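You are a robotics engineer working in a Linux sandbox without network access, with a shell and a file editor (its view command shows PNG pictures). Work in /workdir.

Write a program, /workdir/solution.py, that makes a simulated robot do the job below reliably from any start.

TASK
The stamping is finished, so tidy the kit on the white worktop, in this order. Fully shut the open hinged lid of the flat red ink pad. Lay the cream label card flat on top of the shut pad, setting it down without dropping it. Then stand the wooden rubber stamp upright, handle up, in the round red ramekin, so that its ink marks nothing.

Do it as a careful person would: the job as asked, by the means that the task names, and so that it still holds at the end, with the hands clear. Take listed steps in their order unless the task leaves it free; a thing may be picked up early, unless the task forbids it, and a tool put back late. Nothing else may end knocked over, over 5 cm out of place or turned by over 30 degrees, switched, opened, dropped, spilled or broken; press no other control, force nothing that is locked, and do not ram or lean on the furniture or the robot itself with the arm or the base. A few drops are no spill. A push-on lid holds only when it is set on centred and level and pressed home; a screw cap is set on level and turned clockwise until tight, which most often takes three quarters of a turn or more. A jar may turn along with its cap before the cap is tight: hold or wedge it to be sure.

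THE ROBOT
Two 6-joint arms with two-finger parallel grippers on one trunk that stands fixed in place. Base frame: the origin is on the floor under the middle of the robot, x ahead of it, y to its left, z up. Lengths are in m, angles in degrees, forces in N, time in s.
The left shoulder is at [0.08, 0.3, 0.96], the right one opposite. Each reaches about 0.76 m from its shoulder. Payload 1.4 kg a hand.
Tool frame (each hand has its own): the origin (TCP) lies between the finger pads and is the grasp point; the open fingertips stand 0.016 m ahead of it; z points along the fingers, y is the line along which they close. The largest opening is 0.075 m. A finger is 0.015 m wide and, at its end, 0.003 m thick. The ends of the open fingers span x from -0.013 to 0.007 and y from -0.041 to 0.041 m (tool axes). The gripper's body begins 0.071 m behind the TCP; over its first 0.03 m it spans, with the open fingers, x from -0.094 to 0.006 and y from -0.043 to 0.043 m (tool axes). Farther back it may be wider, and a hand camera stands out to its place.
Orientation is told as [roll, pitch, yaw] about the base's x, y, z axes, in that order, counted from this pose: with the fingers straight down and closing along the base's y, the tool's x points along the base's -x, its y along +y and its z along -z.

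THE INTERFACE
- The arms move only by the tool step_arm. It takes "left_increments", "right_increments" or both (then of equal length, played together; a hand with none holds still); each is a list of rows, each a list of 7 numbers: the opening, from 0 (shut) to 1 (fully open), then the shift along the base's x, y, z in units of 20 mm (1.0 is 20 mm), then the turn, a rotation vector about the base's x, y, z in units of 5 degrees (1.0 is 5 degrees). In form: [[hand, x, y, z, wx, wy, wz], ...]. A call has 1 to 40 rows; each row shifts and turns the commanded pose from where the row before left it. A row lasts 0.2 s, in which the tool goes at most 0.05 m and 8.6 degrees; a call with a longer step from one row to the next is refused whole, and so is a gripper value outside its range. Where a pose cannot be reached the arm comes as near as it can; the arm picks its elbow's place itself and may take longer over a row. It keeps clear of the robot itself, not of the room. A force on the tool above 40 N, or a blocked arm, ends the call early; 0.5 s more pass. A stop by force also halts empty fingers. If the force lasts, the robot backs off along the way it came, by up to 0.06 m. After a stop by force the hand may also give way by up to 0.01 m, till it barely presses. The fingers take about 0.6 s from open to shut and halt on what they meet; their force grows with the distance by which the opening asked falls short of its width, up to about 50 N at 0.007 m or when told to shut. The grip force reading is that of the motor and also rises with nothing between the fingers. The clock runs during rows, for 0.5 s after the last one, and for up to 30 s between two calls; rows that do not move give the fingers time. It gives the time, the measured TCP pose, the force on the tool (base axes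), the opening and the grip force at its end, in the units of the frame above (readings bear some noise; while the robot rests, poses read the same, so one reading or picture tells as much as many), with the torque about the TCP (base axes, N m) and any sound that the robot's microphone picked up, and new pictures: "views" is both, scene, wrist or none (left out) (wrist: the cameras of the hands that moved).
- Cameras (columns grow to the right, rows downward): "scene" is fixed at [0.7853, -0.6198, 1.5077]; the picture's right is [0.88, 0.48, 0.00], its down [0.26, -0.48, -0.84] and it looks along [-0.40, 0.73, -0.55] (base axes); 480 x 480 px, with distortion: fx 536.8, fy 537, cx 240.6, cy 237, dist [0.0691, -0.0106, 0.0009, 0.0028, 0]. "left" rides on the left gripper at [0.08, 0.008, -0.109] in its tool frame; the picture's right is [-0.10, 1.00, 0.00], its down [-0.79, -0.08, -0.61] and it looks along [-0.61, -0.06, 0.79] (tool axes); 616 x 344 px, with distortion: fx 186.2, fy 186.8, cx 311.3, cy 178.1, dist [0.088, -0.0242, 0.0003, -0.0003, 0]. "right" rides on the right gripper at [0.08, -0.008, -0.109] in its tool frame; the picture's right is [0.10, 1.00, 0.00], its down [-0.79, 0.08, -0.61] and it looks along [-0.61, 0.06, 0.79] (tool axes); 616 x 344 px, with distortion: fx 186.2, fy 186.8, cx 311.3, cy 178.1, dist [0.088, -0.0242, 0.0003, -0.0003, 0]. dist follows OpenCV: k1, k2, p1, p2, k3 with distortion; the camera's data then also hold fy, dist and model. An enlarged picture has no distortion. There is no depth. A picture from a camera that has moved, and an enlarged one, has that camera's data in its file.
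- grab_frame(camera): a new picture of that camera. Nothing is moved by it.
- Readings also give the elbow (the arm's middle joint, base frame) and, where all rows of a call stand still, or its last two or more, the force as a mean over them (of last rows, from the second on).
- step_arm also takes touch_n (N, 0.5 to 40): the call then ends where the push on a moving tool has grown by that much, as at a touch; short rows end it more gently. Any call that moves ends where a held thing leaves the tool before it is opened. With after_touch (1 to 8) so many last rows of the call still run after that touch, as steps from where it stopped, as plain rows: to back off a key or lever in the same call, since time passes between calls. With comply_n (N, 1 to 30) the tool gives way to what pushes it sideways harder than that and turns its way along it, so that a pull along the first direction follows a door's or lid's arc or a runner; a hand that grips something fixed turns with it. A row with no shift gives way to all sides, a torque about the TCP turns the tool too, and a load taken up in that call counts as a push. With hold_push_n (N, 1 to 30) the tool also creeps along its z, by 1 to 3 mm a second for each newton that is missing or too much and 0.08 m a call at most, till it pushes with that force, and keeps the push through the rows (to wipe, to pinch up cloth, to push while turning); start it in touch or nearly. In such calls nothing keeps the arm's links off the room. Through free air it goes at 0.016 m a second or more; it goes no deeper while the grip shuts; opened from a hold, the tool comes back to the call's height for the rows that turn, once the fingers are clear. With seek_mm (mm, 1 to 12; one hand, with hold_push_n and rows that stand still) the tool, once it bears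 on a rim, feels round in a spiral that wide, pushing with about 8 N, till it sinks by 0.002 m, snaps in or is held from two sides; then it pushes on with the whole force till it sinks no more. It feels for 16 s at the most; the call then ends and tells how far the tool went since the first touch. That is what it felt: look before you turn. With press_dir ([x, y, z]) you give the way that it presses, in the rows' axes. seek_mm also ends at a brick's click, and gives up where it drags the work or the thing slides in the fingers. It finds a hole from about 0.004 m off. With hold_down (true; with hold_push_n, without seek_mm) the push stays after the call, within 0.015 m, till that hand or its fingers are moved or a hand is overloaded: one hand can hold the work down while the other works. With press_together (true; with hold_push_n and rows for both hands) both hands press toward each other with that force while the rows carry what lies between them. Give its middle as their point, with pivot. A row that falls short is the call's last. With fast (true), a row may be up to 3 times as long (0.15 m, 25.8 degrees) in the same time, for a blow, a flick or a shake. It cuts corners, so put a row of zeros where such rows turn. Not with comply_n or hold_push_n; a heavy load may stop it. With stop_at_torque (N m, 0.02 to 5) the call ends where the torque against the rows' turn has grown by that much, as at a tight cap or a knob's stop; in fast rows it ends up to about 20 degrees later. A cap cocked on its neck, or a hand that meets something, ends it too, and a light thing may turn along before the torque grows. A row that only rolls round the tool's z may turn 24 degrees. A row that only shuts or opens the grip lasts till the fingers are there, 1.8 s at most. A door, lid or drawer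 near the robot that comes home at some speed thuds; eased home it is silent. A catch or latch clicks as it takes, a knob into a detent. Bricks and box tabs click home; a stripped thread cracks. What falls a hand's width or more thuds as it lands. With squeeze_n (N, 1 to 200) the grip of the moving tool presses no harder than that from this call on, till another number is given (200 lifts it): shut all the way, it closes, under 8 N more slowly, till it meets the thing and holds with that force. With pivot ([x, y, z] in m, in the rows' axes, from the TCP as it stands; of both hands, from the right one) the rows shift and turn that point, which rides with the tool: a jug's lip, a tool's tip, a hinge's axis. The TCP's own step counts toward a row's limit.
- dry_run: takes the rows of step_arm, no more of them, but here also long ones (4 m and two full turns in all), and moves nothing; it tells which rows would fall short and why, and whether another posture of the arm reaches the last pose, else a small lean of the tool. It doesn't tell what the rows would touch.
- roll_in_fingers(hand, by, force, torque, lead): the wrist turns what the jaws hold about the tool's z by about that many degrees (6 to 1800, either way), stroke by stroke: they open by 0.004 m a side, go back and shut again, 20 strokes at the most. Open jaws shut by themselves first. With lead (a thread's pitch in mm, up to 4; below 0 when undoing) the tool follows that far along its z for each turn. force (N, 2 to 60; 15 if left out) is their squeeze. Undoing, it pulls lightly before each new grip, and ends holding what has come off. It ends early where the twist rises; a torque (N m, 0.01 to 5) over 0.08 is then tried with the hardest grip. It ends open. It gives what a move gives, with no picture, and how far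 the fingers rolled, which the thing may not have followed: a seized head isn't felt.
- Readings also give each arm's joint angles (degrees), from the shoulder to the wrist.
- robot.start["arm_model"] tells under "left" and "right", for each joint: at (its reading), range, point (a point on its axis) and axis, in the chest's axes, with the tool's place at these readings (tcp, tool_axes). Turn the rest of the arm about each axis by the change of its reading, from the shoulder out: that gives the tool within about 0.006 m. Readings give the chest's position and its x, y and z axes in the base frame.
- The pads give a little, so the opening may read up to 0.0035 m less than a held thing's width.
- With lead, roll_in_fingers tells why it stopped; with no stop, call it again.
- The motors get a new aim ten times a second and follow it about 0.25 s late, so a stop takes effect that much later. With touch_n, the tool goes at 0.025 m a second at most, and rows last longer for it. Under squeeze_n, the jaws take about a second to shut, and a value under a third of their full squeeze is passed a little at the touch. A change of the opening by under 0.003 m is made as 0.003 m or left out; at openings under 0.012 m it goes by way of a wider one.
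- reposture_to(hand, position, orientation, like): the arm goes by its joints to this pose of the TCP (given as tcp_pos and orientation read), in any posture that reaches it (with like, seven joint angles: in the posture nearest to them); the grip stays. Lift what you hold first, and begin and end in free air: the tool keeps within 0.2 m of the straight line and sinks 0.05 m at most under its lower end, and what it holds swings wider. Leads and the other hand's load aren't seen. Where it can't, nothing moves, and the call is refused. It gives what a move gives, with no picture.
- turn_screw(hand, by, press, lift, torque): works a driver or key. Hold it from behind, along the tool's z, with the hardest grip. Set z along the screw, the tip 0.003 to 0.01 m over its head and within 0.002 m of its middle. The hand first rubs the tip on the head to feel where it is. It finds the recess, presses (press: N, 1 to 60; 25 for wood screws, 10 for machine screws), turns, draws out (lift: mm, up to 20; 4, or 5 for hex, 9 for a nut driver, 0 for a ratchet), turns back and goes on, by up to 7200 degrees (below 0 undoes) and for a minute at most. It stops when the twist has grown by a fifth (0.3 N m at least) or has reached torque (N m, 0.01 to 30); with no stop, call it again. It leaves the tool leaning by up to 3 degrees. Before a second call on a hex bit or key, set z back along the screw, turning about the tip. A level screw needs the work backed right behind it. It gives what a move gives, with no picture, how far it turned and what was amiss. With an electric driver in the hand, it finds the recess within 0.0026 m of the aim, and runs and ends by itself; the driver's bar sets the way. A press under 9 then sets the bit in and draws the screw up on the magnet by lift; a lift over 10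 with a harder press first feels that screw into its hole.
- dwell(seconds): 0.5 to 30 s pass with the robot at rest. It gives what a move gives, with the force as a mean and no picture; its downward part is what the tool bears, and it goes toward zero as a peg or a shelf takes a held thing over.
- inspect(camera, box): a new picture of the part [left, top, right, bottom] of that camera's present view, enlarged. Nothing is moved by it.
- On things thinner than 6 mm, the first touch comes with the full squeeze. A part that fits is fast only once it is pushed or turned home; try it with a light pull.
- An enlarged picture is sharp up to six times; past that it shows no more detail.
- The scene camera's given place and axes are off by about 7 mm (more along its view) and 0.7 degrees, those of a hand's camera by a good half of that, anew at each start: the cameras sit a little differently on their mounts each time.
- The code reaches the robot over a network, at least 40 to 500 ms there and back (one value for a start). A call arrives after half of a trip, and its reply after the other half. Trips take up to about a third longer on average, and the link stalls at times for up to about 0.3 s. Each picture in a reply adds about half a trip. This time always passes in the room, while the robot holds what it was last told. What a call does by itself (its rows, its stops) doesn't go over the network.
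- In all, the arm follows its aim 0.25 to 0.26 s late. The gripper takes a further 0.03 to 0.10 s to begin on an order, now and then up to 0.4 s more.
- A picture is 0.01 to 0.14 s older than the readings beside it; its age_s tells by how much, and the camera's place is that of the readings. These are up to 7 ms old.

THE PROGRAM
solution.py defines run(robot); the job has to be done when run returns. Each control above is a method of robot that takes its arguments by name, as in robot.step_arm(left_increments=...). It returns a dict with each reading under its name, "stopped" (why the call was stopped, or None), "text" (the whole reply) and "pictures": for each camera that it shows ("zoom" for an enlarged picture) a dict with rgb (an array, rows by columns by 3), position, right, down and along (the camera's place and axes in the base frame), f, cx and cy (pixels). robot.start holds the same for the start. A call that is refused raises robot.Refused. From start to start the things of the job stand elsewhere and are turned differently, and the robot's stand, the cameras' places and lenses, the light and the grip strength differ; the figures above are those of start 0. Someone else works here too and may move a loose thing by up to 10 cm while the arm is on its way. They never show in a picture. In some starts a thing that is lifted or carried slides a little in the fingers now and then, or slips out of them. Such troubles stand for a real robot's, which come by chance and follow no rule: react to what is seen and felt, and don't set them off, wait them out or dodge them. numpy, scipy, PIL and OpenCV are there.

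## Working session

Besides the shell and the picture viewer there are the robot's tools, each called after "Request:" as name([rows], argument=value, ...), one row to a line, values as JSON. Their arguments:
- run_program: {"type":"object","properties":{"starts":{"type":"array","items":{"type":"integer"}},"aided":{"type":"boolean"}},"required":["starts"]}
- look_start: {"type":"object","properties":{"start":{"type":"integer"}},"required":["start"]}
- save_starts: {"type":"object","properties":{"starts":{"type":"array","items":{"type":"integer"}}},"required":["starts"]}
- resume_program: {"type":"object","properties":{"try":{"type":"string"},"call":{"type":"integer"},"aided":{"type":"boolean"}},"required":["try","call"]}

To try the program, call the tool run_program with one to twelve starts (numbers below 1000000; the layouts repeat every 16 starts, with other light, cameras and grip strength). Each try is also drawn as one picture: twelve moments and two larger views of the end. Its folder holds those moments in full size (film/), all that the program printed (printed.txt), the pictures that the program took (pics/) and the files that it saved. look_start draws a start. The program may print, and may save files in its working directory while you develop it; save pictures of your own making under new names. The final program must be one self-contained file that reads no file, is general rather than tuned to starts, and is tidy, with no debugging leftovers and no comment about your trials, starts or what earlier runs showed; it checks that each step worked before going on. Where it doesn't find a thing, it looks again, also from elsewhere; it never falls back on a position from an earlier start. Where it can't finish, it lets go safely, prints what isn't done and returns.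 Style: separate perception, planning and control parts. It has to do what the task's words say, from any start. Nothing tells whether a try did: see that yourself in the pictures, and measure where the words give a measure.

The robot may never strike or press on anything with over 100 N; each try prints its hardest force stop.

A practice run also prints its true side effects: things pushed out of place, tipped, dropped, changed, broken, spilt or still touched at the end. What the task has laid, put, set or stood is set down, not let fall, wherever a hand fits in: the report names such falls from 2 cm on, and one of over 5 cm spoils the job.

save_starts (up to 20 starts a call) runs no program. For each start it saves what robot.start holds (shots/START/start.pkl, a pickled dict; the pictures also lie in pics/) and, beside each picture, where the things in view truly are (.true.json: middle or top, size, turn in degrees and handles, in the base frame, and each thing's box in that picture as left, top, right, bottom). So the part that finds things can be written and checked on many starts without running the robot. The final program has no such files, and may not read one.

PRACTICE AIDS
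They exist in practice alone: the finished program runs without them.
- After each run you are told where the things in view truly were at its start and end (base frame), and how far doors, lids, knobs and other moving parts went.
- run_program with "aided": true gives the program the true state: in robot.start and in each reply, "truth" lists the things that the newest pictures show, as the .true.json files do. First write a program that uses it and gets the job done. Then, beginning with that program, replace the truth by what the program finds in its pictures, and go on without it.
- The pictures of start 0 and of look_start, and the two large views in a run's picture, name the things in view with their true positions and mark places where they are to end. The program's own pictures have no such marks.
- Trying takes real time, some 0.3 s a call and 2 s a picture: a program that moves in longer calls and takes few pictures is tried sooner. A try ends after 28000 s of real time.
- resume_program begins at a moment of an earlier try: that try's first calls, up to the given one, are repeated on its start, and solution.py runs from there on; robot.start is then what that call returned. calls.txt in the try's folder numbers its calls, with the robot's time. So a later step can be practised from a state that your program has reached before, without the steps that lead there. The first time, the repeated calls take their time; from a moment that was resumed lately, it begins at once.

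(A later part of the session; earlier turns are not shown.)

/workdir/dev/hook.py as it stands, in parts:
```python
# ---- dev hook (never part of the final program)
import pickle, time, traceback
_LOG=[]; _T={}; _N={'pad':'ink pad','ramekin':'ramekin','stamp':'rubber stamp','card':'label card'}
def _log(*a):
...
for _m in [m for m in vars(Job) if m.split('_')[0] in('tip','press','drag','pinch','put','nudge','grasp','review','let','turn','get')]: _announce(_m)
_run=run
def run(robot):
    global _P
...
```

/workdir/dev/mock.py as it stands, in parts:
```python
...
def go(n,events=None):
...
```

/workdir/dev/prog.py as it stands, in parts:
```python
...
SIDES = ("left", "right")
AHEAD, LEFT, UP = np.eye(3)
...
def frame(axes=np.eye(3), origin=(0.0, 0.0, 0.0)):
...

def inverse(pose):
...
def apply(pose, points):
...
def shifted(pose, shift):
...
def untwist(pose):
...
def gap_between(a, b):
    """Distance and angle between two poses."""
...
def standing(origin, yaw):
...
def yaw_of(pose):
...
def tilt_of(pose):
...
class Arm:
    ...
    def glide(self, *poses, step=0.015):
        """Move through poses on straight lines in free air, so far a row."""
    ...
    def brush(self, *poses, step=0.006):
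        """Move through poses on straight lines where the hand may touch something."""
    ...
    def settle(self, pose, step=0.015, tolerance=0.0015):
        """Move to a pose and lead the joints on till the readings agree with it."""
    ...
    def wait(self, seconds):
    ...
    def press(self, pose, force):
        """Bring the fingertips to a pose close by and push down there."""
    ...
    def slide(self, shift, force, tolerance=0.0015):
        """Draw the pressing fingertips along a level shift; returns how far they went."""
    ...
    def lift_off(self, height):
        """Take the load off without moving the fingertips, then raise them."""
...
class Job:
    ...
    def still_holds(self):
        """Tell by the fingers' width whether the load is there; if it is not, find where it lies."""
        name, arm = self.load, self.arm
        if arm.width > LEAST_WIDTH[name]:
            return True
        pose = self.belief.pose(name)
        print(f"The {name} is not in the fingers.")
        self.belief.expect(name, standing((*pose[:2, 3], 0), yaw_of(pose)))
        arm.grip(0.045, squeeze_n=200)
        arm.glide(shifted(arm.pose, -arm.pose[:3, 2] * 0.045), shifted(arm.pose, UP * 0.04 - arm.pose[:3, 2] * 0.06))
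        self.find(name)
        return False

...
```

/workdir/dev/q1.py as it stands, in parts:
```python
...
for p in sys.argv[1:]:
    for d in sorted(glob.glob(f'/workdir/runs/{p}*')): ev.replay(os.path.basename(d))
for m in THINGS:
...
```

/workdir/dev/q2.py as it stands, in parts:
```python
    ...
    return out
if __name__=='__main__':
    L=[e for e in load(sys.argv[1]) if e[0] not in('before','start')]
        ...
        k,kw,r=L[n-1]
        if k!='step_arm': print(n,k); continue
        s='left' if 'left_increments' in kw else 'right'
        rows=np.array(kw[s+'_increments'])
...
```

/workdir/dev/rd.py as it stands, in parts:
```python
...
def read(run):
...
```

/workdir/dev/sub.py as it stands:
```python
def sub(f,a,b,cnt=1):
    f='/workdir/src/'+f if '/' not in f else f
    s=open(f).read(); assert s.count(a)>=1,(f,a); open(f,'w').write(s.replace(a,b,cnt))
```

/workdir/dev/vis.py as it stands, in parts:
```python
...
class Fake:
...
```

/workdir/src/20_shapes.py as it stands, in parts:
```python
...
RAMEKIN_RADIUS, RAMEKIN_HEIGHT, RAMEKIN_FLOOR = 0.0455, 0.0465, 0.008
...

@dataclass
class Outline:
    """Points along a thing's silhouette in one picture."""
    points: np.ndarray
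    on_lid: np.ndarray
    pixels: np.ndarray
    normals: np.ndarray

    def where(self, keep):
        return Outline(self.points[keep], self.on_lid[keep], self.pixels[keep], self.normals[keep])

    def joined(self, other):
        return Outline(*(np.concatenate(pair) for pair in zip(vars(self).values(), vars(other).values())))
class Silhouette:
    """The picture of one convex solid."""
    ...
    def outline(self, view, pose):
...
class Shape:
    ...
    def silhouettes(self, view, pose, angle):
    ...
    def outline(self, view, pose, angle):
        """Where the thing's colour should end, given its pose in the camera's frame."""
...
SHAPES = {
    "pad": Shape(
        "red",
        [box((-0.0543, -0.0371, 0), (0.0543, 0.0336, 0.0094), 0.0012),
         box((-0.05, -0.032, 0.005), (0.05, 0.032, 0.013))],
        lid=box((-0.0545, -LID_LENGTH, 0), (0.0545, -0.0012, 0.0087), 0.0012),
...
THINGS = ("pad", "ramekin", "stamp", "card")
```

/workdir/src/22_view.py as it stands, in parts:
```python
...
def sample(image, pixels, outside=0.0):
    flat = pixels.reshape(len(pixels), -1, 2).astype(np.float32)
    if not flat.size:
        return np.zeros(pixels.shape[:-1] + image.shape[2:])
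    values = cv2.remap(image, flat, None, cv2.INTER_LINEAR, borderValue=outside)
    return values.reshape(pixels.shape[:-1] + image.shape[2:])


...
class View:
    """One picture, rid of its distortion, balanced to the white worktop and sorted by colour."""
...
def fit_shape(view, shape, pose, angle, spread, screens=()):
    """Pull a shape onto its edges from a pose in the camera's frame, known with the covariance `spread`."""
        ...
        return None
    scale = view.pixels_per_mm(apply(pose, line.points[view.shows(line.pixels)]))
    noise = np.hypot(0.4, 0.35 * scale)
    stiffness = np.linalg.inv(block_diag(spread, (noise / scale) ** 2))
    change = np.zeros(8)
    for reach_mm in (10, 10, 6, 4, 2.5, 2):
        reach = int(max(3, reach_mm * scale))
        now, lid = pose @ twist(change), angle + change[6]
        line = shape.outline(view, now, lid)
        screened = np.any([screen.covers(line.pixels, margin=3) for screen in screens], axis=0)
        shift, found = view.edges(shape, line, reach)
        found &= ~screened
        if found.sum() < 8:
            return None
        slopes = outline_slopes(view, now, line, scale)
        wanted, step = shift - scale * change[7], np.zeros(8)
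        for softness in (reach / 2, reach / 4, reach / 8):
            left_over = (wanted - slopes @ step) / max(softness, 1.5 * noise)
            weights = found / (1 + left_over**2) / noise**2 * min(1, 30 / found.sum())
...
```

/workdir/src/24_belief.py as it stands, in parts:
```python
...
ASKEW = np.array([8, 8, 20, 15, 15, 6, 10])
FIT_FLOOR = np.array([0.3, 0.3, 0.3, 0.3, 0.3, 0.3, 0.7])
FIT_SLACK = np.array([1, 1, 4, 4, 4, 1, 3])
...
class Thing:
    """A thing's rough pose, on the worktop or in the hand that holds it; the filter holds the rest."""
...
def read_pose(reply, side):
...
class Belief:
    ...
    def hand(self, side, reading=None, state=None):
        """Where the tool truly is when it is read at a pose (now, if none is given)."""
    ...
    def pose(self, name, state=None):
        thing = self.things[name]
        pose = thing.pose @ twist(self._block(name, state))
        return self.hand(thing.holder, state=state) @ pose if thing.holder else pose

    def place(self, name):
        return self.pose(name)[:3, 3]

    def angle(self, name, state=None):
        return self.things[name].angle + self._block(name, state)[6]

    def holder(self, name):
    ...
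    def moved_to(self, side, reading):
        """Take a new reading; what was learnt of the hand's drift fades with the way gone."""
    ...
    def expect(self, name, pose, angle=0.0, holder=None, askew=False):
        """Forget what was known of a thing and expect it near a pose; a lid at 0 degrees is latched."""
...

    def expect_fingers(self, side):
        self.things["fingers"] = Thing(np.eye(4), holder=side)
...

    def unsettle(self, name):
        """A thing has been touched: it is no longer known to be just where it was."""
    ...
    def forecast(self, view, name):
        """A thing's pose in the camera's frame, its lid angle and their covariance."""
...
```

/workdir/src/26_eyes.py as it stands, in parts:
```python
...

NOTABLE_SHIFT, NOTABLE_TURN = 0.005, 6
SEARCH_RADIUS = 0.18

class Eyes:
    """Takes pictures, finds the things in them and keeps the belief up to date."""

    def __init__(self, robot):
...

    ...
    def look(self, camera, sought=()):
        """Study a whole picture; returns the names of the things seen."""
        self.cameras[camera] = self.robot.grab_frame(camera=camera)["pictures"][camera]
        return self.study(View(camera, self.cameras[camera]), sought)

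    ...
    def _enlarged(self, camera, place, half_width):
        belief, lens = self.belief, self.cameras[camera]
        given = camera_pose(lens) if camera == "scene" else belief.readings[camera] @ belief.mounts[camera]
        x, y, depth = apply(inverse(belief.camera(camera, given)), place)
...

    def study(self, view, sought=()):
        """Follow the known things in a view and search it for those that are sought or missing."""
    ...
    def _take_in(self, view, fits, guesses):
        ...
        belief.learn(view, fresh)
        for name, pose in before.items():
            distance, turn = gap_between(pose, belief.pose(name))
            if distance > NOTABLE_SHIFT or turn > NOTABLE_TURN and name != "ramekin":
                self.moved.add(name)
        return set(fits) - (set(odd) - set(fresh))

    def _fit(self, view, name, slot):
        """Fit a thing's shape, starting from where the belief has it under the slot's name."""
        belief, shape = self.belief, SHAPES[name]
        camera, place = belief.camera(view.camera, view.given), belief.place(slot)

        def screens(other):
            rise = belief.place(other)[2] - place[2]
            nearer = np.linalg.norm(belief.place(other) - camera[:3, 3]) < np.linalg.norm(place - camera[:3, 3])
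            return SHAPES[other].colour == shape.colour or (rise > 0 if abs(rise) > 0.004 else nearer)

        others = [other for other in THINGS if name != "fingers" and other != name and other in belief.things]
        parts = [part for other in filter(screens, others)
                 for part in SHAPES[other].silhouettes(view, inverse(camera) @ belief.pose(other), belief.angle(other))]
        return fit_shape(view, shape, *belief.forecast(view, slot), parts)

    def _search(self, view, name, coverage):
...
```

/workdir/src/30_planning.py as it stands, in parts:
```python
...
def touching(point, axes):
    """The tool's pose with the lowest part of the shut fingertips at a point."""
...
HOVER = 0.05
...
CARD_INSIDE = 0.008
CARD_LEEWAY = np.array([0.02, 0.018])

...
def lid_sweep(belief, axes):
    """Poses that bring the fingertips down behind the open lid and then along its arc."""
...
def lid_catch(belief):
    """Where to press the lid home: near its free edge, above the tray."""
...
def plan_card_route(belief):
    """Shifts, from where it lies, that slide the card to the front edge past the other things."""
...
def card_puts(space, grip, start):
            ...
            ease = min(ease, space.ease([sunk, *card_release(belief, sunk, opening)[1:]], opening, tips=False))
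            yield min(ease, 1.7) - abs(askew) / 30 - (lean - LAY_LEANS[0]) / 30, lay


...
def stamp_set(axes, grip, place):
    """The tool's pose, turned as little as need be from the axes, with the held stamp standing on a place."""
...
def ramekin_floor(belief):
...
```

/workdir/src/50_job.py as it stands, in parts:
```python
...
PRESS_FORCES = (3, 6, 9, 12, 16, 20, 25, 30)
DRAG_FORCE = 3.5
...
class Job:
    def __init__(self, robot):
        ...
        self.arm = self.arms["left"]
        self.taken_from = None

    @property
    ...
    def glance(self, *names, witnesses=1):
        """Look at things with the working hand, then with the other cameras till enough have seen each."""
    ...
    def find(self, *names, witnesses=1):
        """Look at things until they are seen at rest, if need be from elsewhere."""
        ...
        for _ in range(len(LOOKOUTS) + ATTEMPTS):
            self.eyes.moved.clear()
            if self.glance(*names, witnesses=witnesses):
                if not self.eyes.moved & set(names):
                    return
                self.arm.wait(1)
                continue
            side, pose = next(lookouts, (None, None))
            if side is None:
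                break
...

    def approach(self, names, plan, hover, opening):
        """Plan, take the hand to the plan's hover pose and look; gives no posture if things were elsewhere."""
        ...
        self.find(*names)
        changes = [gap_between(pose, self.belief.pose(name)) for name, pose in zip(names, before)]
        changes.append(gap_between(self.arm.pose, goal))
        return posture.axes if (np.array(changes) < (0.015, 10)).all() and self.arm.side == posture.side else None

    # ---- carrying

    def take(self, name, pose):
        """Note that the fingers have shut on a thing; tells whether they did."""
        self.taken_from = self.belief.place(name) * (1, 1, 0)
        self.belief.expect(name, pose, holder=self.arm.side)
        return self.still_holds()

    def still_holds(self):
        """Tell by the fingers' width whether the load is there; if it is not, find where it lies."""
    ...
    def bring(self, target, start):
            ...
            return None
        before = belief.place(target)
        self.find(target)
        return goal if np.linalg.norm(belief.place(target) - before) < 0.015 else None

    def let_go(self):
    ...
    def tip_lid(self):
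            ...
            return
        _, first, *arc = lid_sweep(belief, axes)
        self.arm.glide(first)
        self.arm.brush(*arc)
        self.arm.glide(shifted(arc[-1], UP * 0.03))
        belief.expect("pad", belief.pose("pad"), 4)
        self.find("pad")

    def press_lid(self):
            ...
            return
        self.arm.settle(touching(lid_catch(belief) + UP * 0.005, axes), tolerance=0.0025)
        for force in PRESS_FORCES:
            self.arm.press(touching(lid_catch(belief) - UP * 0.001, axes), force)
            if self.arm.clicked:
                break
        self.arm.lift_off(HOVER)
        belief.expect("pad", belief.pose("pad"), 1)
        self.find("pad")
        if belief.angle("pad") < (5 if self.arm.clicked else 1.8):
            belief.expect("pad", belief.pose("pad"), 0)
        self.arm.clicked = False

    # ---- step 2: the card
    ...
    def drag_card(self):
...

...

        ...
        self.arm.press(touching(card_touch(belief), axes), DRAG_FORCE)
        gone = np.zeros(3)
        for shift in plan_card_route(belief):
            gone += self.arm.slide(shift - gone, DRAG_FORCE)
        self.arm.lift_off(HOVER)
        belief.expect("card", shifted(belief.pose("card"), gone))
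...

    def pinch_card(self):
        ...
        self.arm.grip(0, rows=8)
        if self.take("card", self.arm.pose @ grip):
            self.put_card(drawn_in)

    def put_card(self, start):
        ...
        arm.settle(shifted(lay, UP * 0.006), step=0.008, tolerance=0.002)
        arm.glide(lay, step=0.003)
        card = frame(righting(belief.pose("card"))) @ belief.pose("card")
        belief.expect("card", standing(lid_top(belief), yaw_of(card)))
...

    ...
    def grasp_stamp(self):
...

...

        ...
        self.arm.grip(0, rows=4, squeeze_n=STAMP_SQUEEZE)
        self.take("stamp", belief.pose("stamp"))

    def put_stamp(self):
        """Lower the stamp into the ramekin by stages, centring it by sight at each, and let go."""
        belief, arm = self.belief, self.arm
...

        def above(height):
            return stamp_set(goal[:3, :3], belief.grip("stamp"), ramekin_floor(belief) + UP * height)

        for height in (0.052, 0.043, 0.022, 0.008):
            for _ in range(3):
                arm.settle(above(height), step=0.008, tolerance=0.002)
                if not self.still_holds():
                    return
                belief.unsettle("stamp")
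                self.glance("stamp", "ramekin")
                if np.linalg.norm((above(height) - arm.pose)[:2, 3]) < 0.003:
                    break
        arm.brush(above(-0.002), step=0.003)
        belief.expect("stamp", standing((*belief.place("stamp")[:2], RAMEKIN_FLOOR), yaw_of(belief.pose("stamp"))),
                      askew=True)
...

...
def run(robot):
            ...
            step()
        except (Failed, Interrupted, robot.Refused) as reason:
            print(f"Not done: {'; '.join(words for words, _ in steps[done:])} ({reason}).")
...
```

```bash
cd /workdir/dev; export OMP_NUM_THREADS=1 OPENBLAS_NUM_THREADS=1; cat > e1.py <<'E'
from sub import sub
# --- empty outlines
sub('22_view.py','''    flat = pixels.reshape(len(pixels), -1, 2).astype(np.float32)
    if not flat.size:
        return np.zeros(pixels.shape[:-1] + image.shape[2:])
''','''    if not pixels.size:
        return np.zeros(pixels.shape[:-1] + image.shape[2:])
    flat = pixels.reshape(len(pixels), -1, 2).astype(np.float32)
''')
sub('22_view.py','''        line = shape.outline(view, now, lid)
        screened''','''        line = shape.outline(view, now, lid)
        if len(line.points) < 8:
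            return None
        screened''')
# --- wall screen
sub('20_shapes.py','''@dataclass
class Shape:''','''@dataclass
class Wall:
    """The picture of a hollow thing less its opening: what hides a thing that stands in it."""
    solid: Silhouette
    hole: Silhouette

    def covers(self, pixels, margin=0):
        return self.solid.covers(pixels, margin) & ~self.hole.covers(pixels, -margin)


@dataclass
class Shape:''')
sub('26_eyes.py','''        belief, shape = self.belief, SHAPES[name]
        camera, place = belief.camera(view.camera, view.given), belief.place(slot)

        def screens(other):
            rise = belief.place(other)[2] - place[2]
            nearer = np.linalg.norm(belief.place(other) - camera[:3, 3]) < np.linalg.norm(place - camera[:3, 3])
            return SHAPES[other].colour == shape.colour or (rise > 0 if abs(rise) > 0.004 else nearer)

        others = [other for other in THINGS if name != "fingers" and other != name and other in belief.things]
        parts = [part for other in filter(screens, others)
                 for part in SHAPES[other].silhouettes(view, inverse(camera) @ belief.pose(other), belief.angle(other))]
        return fit_shape(view, shape, *belief.forecast(view, slot), parts)
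''','''        others = [other for other in THINGS if name != "fingers" and other != name and other in self.belief.things]
        screens = [screen for other in others for screen in self._screens(view, other, name, self.belief.place(slot))]
        return fit_shape(view, SHAPES[name], *self.belief.forecast(view, slot), screens)

    def _screens(self, view, other, name, place):
        """The parts of the picture in which another thing spoils the outline of the thing at a place."""
        belief, shape = self.belief, SHAPES[other]
        camera, offset = belief.camera(view.camera, view.given), belief.place(other) - place
        pose = inverse(camera) @ belief.pose(other)
        parts = shape.silhouettes(view, pose, belief.angle(other))
        if shape.hole is not None and np.linalg.norm(offset[:2]) < 0.025 and place[2] < RAMEKIN_HEIGHT:
            return [Wall(part, Silhouette(view, pose, shape.hole)) for part in parts]
        nearer = np.linalg.norm(pose[:3, 3]) < np.linalg.norm(place - camera[:3, 3])
        in_front = offset[2] > 0 if abs(offset[2]) > 0.004 else nearer
        return parts if in_front or shape.colour == SHAPES[name].colour else []
''')
# --- hand over
sub('24_belief.py','''FIT_FLOOR =''','''GRIP_SHAKE = np.array([1.2, 1.2, 1.5, 1.2, 1.2, 0.8])
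FIT_FLOOR =''')
sub('24_belief.py','''    def expect_fingers(self, side):''','''    def hand_over(self, name, holder):
        """A thing is gripped where it stands: what is known of it now holds in the hand's frame."""
        def grip(state):
            return inverse(self.hand(holder, state=state)) @ self.pose(name, state)

        rough, slot, carry = grip(self.state), self.slots[name][:6], np.eye(len(self.state))
        carry[slot] = np.transpose([untwist(inverse(rough) @ grip(self.state + 0.01 * unit)) / 0.01 for unit in carry])
        self.covariance = carry @ self.covariance @ carry.T
        self.covariance[slot, slot] += GRIP_SHAKE**2
        self.things[name], self.state[slot] = Thing(rough, holder=holder), 0

    def expect_fingers(self, side):''')
E
python e1.py; ./build.sh dev/hook.py
cat > hs.py <<'E'
# held-stamp replay: hand_over at the grasp, no unsettle; prints stamp-minus-ramekin error
from rp import *
import multiprocessing as mp, glob, os
def replay(run):
    L=read(run); n=0; T={}; out=[]; on=False; last=None
    for i,(k,kw,rep) in enumerate(L):
        if k=='start': eyes=Eyes(Fake(rep)); b=eyes.belief; T={t['name']:t for t in rep.get('truth',[])}; continue
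        if k!='before':
            n+=1
            for t in rep.get('truth',[]): T[t['name']]=t
            if k=='grab_frame': pic=rep['pictures'][kw['camera']]
            if k=='inspect': pic=rep['pictures']['zoom']
            if k=='step_arm':
                side='left' if 'left_increments' in kw else 'right'
                if kw.get('squeeze_n')==30 and not on:
                    on=True; r,kw0,p0=last
                    b.state,b.covariance,b.slots,b.readings=r['state'].copy(),r['cov'].copy(),dict(r['slots']),dict(r['readings']); b.things={m:Thing(**t) for m,t in r['things'].items()}
                    eyes.sightings.update({m:5 for m in THINGS}); eyes.study(View(kw0['camera'],p0),kw0['sought'])
                    for s in SIDES: b.moved_to(s,read_pose(rep,s))
                    b.hand_over('stamp',side); continue
                if on:
                    for s in SIDES: b.moved_to(s,read_pose(rep,s))
                    if kw.get('squeeze_n')==200 and b.holder('stamp'): b.expect('stamp',standing((*b.place('stamp')[:2],RAMEKIN_FLOOR),yaw_of(b.pose('stamp'))),askew=True); out.append('   let go'); left=6
            continue
        last=rep,kw,pic
        if not on: continue
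        if not b.holder('stamp'):
            left-=1
            if left<0: break
        v=View(kw['camera'],pic); eyes.moved.clear(); f=eyes._fit(v,'stamp','stamp'); seen=eyes.study(v,kw['sought'])
        s,r=T['rubber stamp'],T['ramekin']; st=b.pose('stamp')
        e=((apply(st,UP*.039)-b.place('ramekin'))[:2]-(np.array(s['centre'])-r['centre'])[:2])*1000
        out.append(f"   v{n} {v.camera[:2]} {''.join(m[0] if m in seen else '-' for m in ('stamp','ramekin'))} mv{''.join(m[0] for m in eyes.moved if m!='card')} e({e[0]:.1f},{e[1]:.1f}) z{st[2,3]*1000:.0f}/{s['foot_top_z'][0]*1000-910:.0f} t{tilt_of(st):.0f}/{s['tilt']:.0f} "+(f"a{f.agreement:.2f} c{f.coverage:.2f}" if f else ''))
    return run+'\n'+'\n'.join(out)
if __name__=='__main__':
    runs=sorted(os.path.basename(d) for p in sys.argv[1:] for d in glob.glob(f'/workdir/runs/{p}*')); cv2.setNumThreads(1)
    with mp.Pool(2) as P:
        for r in P.map(replay,runs): print(r)
E
python hs.py 013
```

```text
013_start1
   v105 le sr mv e(0.6,0.5) z69/69 t1/1 a0.91 c0.53
   v107 le sr mv e(1.3,0.1) z60/60 t0/0 a0.97 c0.60
   v109 le sr mv e(0.2,0.3) z51/50 t1/1 a0.89 c0.60
   v111 le sr mv e(1.2,0.5) z29/29 t0/0 a0.91 c0.51
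   v113 le sr mv e(0.8,0.2) z29/29 t1/1 a0.98 c0.52
   v115 le sr mv e(1.1,1.1) z16/16 t1/1 a1.00 c0.32
   let go
   v119 le sr mv e(2.2,0.7) z7/8 t0/0 a1.00 c0.62
   v120 sc sr mv e(0.8,0.6) z8/8 t2/0 a0.96 c0.70
   v121 ri sr mv e(0.7,0.7) z8/8 t2/0 a0.94 c0.32
   v123 le sr mv e(0.7,0.7) z8/8 t2/0 a1.00 c0.63
   v124 sc sr mv e(0.8,0.7) z8/8 t2/0 a0.92 c0.70
   v125 ri sr mv e(0.8,0.8) z8/8 t2/0 a0.94 c0.32
013_start10
   v85 le sr mv e(0.9,0.2) z68/68 t0/0 a0.99 c0.68
   v88 le sr mv e(0.9,0.4) z59/59 t0/0 a0.97 c0.68
   v90 le sr mv e(0.8,0.4) z52/52 t0/0 a0.99 c0.69
   v92 le sr mv e(0.9,-0.1) z29/29 t0/0 a1.00 c0.55
   v94 le sr mv e(0.9,-0.3) z30/30 t0/0 a1.00 c0.56
   v96 le sr mv e(2.3,0.6) z18/17 t1/1 a0.98 c0.42
   let go
   v100 le sr mv e(3.3,0.6) z7/8 t1/0 a1.00 c0.67
   v101 sc sr mv e(0.6,0.2) z8/8 t1/0 a1.00 c0.50
   v102 ri sr mv e(0.1,0.3) z8/8 t0/0 a1.00 c0.34
   v104 sc sr mv e(0.1,0.3) z8/8 t0/0 a0.81 c0.57
   v105 ri sr mv e(0.1,0.3) z8/8 t0/0 a0.96 c0.34
   v106 le -- mv e(0.1,0.3) z8/8 t0/0 a0.94 c0.16
013_start12
   v123 le sr mv e(-0.4,0.4) z72/72 t1/0 a0.98 c0.57
   v130 le s- mvs e(-11.4,3.9) z34/19 t24/27 a0.88 c0.28
   v131 sc -- mv e(-11.4,3.9) z34/19 t24/27 a0.90 c0.58
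   v132 ri s- mv e(-14.2,5.3) z36/19 t26/27 a1.00 c0.40
   v139 le s- mv e(-15.2,9.3) z63/59 t5/6 a0.83 c0.63
   v140 sc sr mvr e(-1.7,0.7) z64/59 t5/6 a1.00 c0.41
   v142 le sr mv e(-2.5,0.0) z61/59 t1/2 a0.86 c0.59
   v144 le sr mv e(-2.5,0.1) z53/51 t1/2 a0.88 c0.61
   v150 le sr mv e(-2.4,-0.0) z30/28 t1/3 a0.97 c0.36
   v153 le sr mv e(-5.0,1.7) z28/22 t11/10 a0.82 c0.30
   v155 le -- mv e(-6.7,0.6) z16/10 t11/10 a0.50 c0.09
   v156 sc -- mv e(-6.7,0.6) z16/10 t11/10 
   v157 ri -r mv e(-6.5,0.6) z16/10 t11/10 a0.89 c0.17
   let go
   v161 le sr mvr e(4.7,-0.7) z8/8 t1/0 a1.00 c0.39
   v162 sc -r mv e(3.2,-0.5) z8/8 t1/0 a1.00 c0.20
   v163 ri sr mvr e(-0.4,0.2) z8/8 t1/0 a1.00 c0.40
   v165 le sr mvr e(6.2,-1.1) z8/8 t1/0 a1.00 c0.38
   v166 sc -r mv e(5.0,-0.9) z8/8 t1/0 a1.00 c0.21
   v167 ri sr mvr e(-0.4,0.3) z8/8 t0/0 a0.97 c0.37
013_start15
   v105 le sr mv e(-0.6,-0.2) z70/70 t2/0 a0.78 c0.53
   v112 le sr mv e(-0.8,-0.1) z67/66 t3/0 a0.74 c0.53
   v113 sc -r mv e(-0.7,-0.2) z67/66 t3/0 a1.00 c0.25
   v114 ri sr mv e(-0.2,-0.7) z66/66 t2/0 a0.82 c0.55
   v118 le sr mv e(-1.1,0.1) z52/51 t1/2 a0.75 c0.44
   v119 sc -r mv e(-1.1,0.1) z52/51 t1/2 a1.00 c0.23
   v120 ri sr mv e(-0.5,-0.2) z52/51 t1/2 a0.97 c0.63
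   v124 le sr mv e(-0.8,-0.3) z31/29 t1/2 a0.87 c0.35
   v129 le sr mv e(-0.1,0.3) z31/29 t4/3 a0.88 c0.37
013_start2
   v125 le sr mv e(1.8,0.3) z70/70 t0/0 a0.93 c0.39
   v131 le sr mv e(2.8,-0.0) z58/58 t0/1 a0.91 c0.40
   v138 le sr mv e(1.9,-0.3) z53/54 t1/1 a0.98 c0.42
   v141 le sr mv e(1.9,0.5) z49/48 t3/3 a0.91 c0.42
   v143 le sr mv e(1.4,-0.2) z29/28 t2/3 a0.98 c0.52
   v145 le sr mv e(2.0,0.1) z31/31 t1/1 a0.98 c0.48
   v147 le sr mv e(1.8,-0.2) z17/16 t1/0 a0.98 c0.41
   let go
   v151 le sr mv e(1.6,-0.3) z8/8 t1/0 a1.00 c0.59
   v152 sc sr mv e(0.7,-0.6) z8/8 t0/0 a0.98 c0.50
   v153 ri sr mv e(0.4,-0.3) z8/8 t0/0 a1.00 c0.42
   v155 sc sr mv e(0.3,-0.3) z8/8 t0/0 a1.00 c0.35
   v156 ri sr mv e(0.3,-0.2) z8/8 t0/0 a1.00 c0.40
   v157 le sr mv e(0.3,-0.3) z8/8 t0/0 a1.00 c0.59
013_start3

013_start8
   v93 le sr mv e(1.3,0.5) z69/69 t1/0 a1.00 c0.68
   v96 le sr mv e(0.7,-0.1) z59/59 t0/1 a1.00 c0.69
   v98 le sr mv e(0.1,0.6) z51/51 t1/1 a0.98 c0.68
   v101 le sr mv e(-0.3,0.5) z30/30 t0/1 a1.00 c0.52
   v103 le sr mv e(0.4,0.8) z16/16 t0/1 a1.00 c0.41
   v105 le sr mv e(1.2,0.9) z17/17 t0/1 a1.00 c0.41
   let go
   v109 le sr mv e(4.3,1.4) z6/8 t1/0 a1.00 c0.61
   v110 sc sr mv e(-0.4,-0.3) z8/8 t0/0 a1.00 c0.61
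   v111 ri sr mv e(-0.4,-0.3) z8/8 t0/0 a1.00 c0.38
   v113 le sr mv e(-0.3,-0.3) z8/8 t0/0 a1.00 c0.60
   v114 sc sr mv e(-0.4,-0.3) z8/8 t0/0 a1.00 c0.63
   v115 ri sr mv e(-0.4,-0.3) z8/8 t0/0 a1.00 c0.36
013_start9
   v117 le sr mv e(-0.8,-0.2) z64/63 t0/1 a0.83 c0.54
   v121 le sr mv e(-1.4,-0.2) z61/61 t0/1 a0.91 c0.56
   v124 le sr mv e(-1.4,-0.3) z50/49 t1/2 a0.81 c0.56
   v127 le sr mv e(-1.7,0.3) z30/28 t1/1 a0.80 c0.37
   v130 le -r mv e(-1.9,0.2) z32/29 t5/4 a0.83 c0.26
   v133 le -r mvr e(-2.2,0.7) z32/26 t11/10 a0.85 c0.23
   v140 le -r mvr e(-3.9,-0.4) z18/7 t21/19 
   v141 sc -r mv e(-3.9,-0.3) z18/7 t21/19 a1.00 c0.24
   v142 ri -r mv e(-4.0,-0.4) z18/7 t21/19 a1.00 c0.15
   v149 le -r mvr e(-2.8,0.1) z18/7 t21/19 
   v150 sc -r mv e(-3.3,0.2) z18/7 t21/19 a1.00 c0.25
   v151 ri -r mv e(-3.2,0.1) z18/7 t21/19 a1.00 c0.15
   v158 le -r mvr e(-3.4,-0.4) z18/7 t21/19 
   v159 sc -r mv e(-3.9,-0.3) z18/7 t21/19 a0.96 c0.24
   v160 ri -r mv e(-3.7,-0.3) z18/7 t21/18 a0.94 c0.16
   let go
   v164 le sr mvr e(3.1,-0.1) z8/8 t4/0 a1.00 c0.40
   v165 sc sr mv e(0.4,0.3) z8/8 t1/0 a0.98 c0.55
   v166 ri sr mv e(0.5,0.3) z8/8 t0/0 a1.00 c0.42
   v168 le sr mv e(0.4,0.0) z8/8 t0/0 a0.94 c0.35
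   v169 sc sr mv e(0.4,0.1) z8/8 t0/0 a1.00 c0.57
   v170 ri sr mv e(0.4,0.1) z8/8 t0/0 a1.00 c0.39
```

```bash
cd /workdir/dev; export OMP_NUM_THREADS=1 OPENBLAS_NUM_THREADS=1; cat > e2.py <<'E'
from sub import sub
sub('24_belief.py','''        thing = self.things[name]
        self.expect(name, self.pose(name), thing.angle and self.angle(name), thing.holder, thing.askew)
''','''        thing = self.things[name]
        if not (thing.holder or thing.askew):
            self.state[self.slots[name][[0, 1, 5]]] = 0
        self.expect(name, self.pose(name), thing.angle and self.angle(name), thing.holder, thing.askew)

    def has_left(self, name, pose, distance, turn):
        """Whether a thing is now taken to be more than a distance or a turn from a pose."""
        gap = gap_between(pose, self.pose(name))
        return gap[0] > distance or gap[1] > turn and name != "ramekin"
''')
sub('26_eyes.py','''        for name, pose in before.items():
            distance, turn = gap_between(pose, belief.pose(name))
            if distance > NOTABLE_SHIFT or turn > NOTABLE_TURN and name != "ramekin":
                self.moved.add(name)
''','''        self.moved |= {name for name, pose in before.items() if belief.has_left(name, pose, 0.005, 6)}
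''')
sub('26_eyes.py','NOTABLE_SHIFT, NOTABLE_TURN = 0.005, 6\n','')
sub('30_planning.py','CARD_LEEWAY = np.array([0.02, 0.018])','CARD_LEEWAY = np.array([0.02, 0.022])')
sub('30_planning.py','abs(askew) / 30','abs(askew) / 40')
J='50_job.py'
sub(J,'''        self.taken_from = None
''','''        self.taken_from, self.blind_checks = None, Counter()
''')
sub(J,'''                self.arm.wait(1)
                continue
''','''                self.arm.wait(1)
                witnesses = 1
                continue
''')
sub(J,'''    def approach(self,''','''    def still_there(self, name, leeway=0.006):
        """A last look before touching a thing; one that no camera sees from here is doubted only once."""
        before = self.belief.pose(name)
        if not self.glance(name):
            self.blind_checks[name] += 1
            return self.blind_checks[name] % 2 == 0
        return not self.belief.has_left(name, before, leeway, 8)

    def approach(self,''')
sub(J,'''        changes = [gap_between(pose, self.belief.pose(name)) for name, pose in zip(names, before)]
        changes.append(gap_between(self.arm.pose, goal))
        return posture.axes if (np.array(changes) < (0.015, 10)).all() and self.arm.side == posture.side else None
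''','''        elsewhere = any(self.belief.has_left(name, pose, 0.015, 10) for name, pose in zip(names, before))
        strayed = self.arm.side != posture.side or gap_between(self.arm.pose, goal)[0] > 0.025
        return None if elsewhere or strayed else posture.axes
''')
sub(J,'''    def take(self, name, pose):
        """Note that the fingers have shut on a thing; tells whether they did."""
        self.taken_from = self.belief.place(name) * (1, 1, 0)
        self.belief.expect(name, pose, holder=self.arm.side)
        return self.still_holds()
''','''    def take(self, name, grip=None):
        """Note that the fingers have shut on a thing, as it stood or in the given grip; tells whether they did."""
        self.taken_from = self.belief.place(name) * (1, 1, 0)
        if grip is None:
            self.belief.hand_over(name, self.arm.side)
        else:
            self.belief.expect(name, self.arm.pose @ grip, holder=self.arm.side)
        return self.still_holds()
''')
sub(J,'self.take("card", self.arm.pose @ grip)','self.take("card", grip)')
sub(J,'''        before = belief.place(target)
        self.find(target)
        return goal if np.linalg.norm(belief.place(target) - before) < 0.015 else None
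''','''        before = belief.pose(target)
        self.find(target)
        return None if belief.has_left(target, before, 0.015, 10) else goal
''')
sub(J,'''        _, first, *arc = lid_sweep(belief, axes)
        self.arm.glide(first)
        self.arm.brush(*arc)
        self.arm.glide(shifted(arc[-1], UP * 0.03))
        belief.expect("pad", belief.pose("pad"), 4)
        self.find("pad")
''','''        hover, first, *arc = lid_sweep(belief, axes)
        self.arm.glide(first)
        if self.still_there("pad"):
            self.arm.brush(*arc)
            hover = shifted(arc[-1], UP * 0.03)
            belief.expect("pad", belief.pose("pad"), 4)
        self.arm.glide(hover)
        self.find("pad")
''')
sub(J,'''        self.arm.settle(touching(lid_catch(belief) + UP * 0.005, axes), tolerance=0.0025)
        for force in PRESS_FORCES:
            self.arm.press(touching(lid_catch(belief) - UP * 0.001, axes), force)
            if self.arm.clicked:
                break
        self.arm.lift_off(HOVER)
        belief.expect("pad", belief.pose("pad"), 1)
        self.find("pad")
        if belief.angle("pad") < (5 if self.arm.clicked else 1.8):
            belief.expect("pad", belief.pose("pad"), 0)
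        self.arm.clicked = False
''','''        arm, forces = self.arm, list(PRESS_FORCES)
        arm.settle(touching(lid_catch(belief) + UP * 0.005, axes), tolerance=0.0025)
        if self.still_there("pad"):
            pose = touching(lid_catch(belief) - UP * 0.001, axes)
            with suppress(Interrupted):
                while forces and not arm.clicked and arm.pose[2, 3] > pose[2, 3] - 0.013:
                    arm.press(pose, forces.pop(0))
        arm.lift_off(HOVER)
        belief.expect("pad", belief.pose("pad"), 1)
        self.find("pad")
        if arm.clicked and belief.angle("pad") < 5 or not forces and belief.angle("pad") < 1.8:
            belief.expect("pad", belief.pose("pad"), 0)
        arm.clicked = False
''')
sub(J,'''        gone = np.zeros(3)
        for shift in plan_card_route(belief):
            gone += self.arm.slide(shift - gone, DRAG_FORCE)
''','''        gone = np.zeros(3)
        for shift in plan_card_route(belief) if self.still_there("card", 0.008) else []:
            gone += self.arm.slide(shift - gone, DRAG_FORCE)
''')
sub(J,'''        arm.glide(lay, step=0.003)
''','''        if not (self.still_holds() and self.still_there("pad")):
            return
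        arm.glide(lay, step=0.003)
''')
sub(J,'''        self.eyes.moved.clear()
        if not self.glance("stamp") or "stamp" in self.eyes.moved:
''','''        if not self.still_there("stamp"):
''')
sub(J,'self.take("stamp", belief.pose("stamp"))','self.take("stamp")')
sub(J,'''        """Lower the stamp into the ramekin by stages, centring it by sight at each, and let go."""''',
'''        """Centre the stamp by sight just above the ramekin's rim, lower it straight by stages and let go."""''')
sub(J,'''            return stamp_set(goal[:3, :3], belief.grip("stamp"), ramekin_floor(belief) + UP * height)

        for height in (0.052, 0.043, 0.022, 0.008):
            for _ in range(3):
                arm.settle(above(height), step=0.008, tolerance=0.002)
                if not self.still_holds():
                    return
                belief.unsettle("stamp")
                self.glance("stamp", "ramekin")
                if np.linalg.norm((above(height) - arm.pose)[:2, 3]) < 0.003:
                    break
        arm.brush(above(-0.002), step=0.003)
''','''            return frame(goal[:3, :3], ramekin_floor(belief) + UP * height - goal[:3, :3] @ belief.grip("stamp")[:3, 3])

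        def in_line(leeway, witnesses=1):
            if not self.still_holds():
                return False
            self.glance("stamp", "ramekin", witnesses=witnesses)
            offset = belief.place("stamp") - belief.place("ramekin")
            return np.linalg.norm(offset[:2]) < leeway and tilt_of(belief.pose("stamp")) < 7

        arm.settle(above(0.056), step=0.008, tolerance=0.003)
        if not in_line(0.012, witnesses=3):
            return
        for height, leeway in ((0.046, 0.004), (0.028, 0.007), (0.008, 0.009)):
            arm.settle(above(height), step=0.006, tolerance=0.002)
            if not in_line(leeway):
                return
        arm.brush(shifted(arm.aimed, -UP * 0.01), step=0.003)
''')
sub(J,'except (Failed, Interrupted, robot.Refused) as reason:','except Exception as reason:')
E
python e2.py; python - <<'E'
s=open('/workdir/dev/hook.py').read()
s=s.replace("_run=run\n","""_sb=Job.stand_back
def _sbk(self):
    if sys.exc_info()[0]: _log(traceback.format_exc()[-700:])
    _sb(self)
Job.stand_back=_sbk
_run=run
""").replace("import pickle, time, traceback","import pickle, sys, time, traceback")
open('/workdir/dev/hook.py','w').write(s)
E
./build.sh dev/hook.py; time python mock.py 0 12
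```

```text
Done: the pad is shut, the card lies on it and the stamp stands in the ramekin.
tip14 press23 drag32 pinch42 put51 grasp63 put73 review94 calls 100 sim 102s real 19s
   card [-3. -4. 18.] stamp [-0.  0.  8.] lid 0
Done: the pad is shut, the card lies on it and the stamp stands in the ramekin.
tip22 press31 drag41 pinch51 put60 grasp72 put82 review101 calls 107 sim 121s real 20s
   card [-8. -4. 18.] stamp [-0.  0.  8.] lid 0
real	0m38.485s
user	0m37.826s
sys	0m0.568s
```

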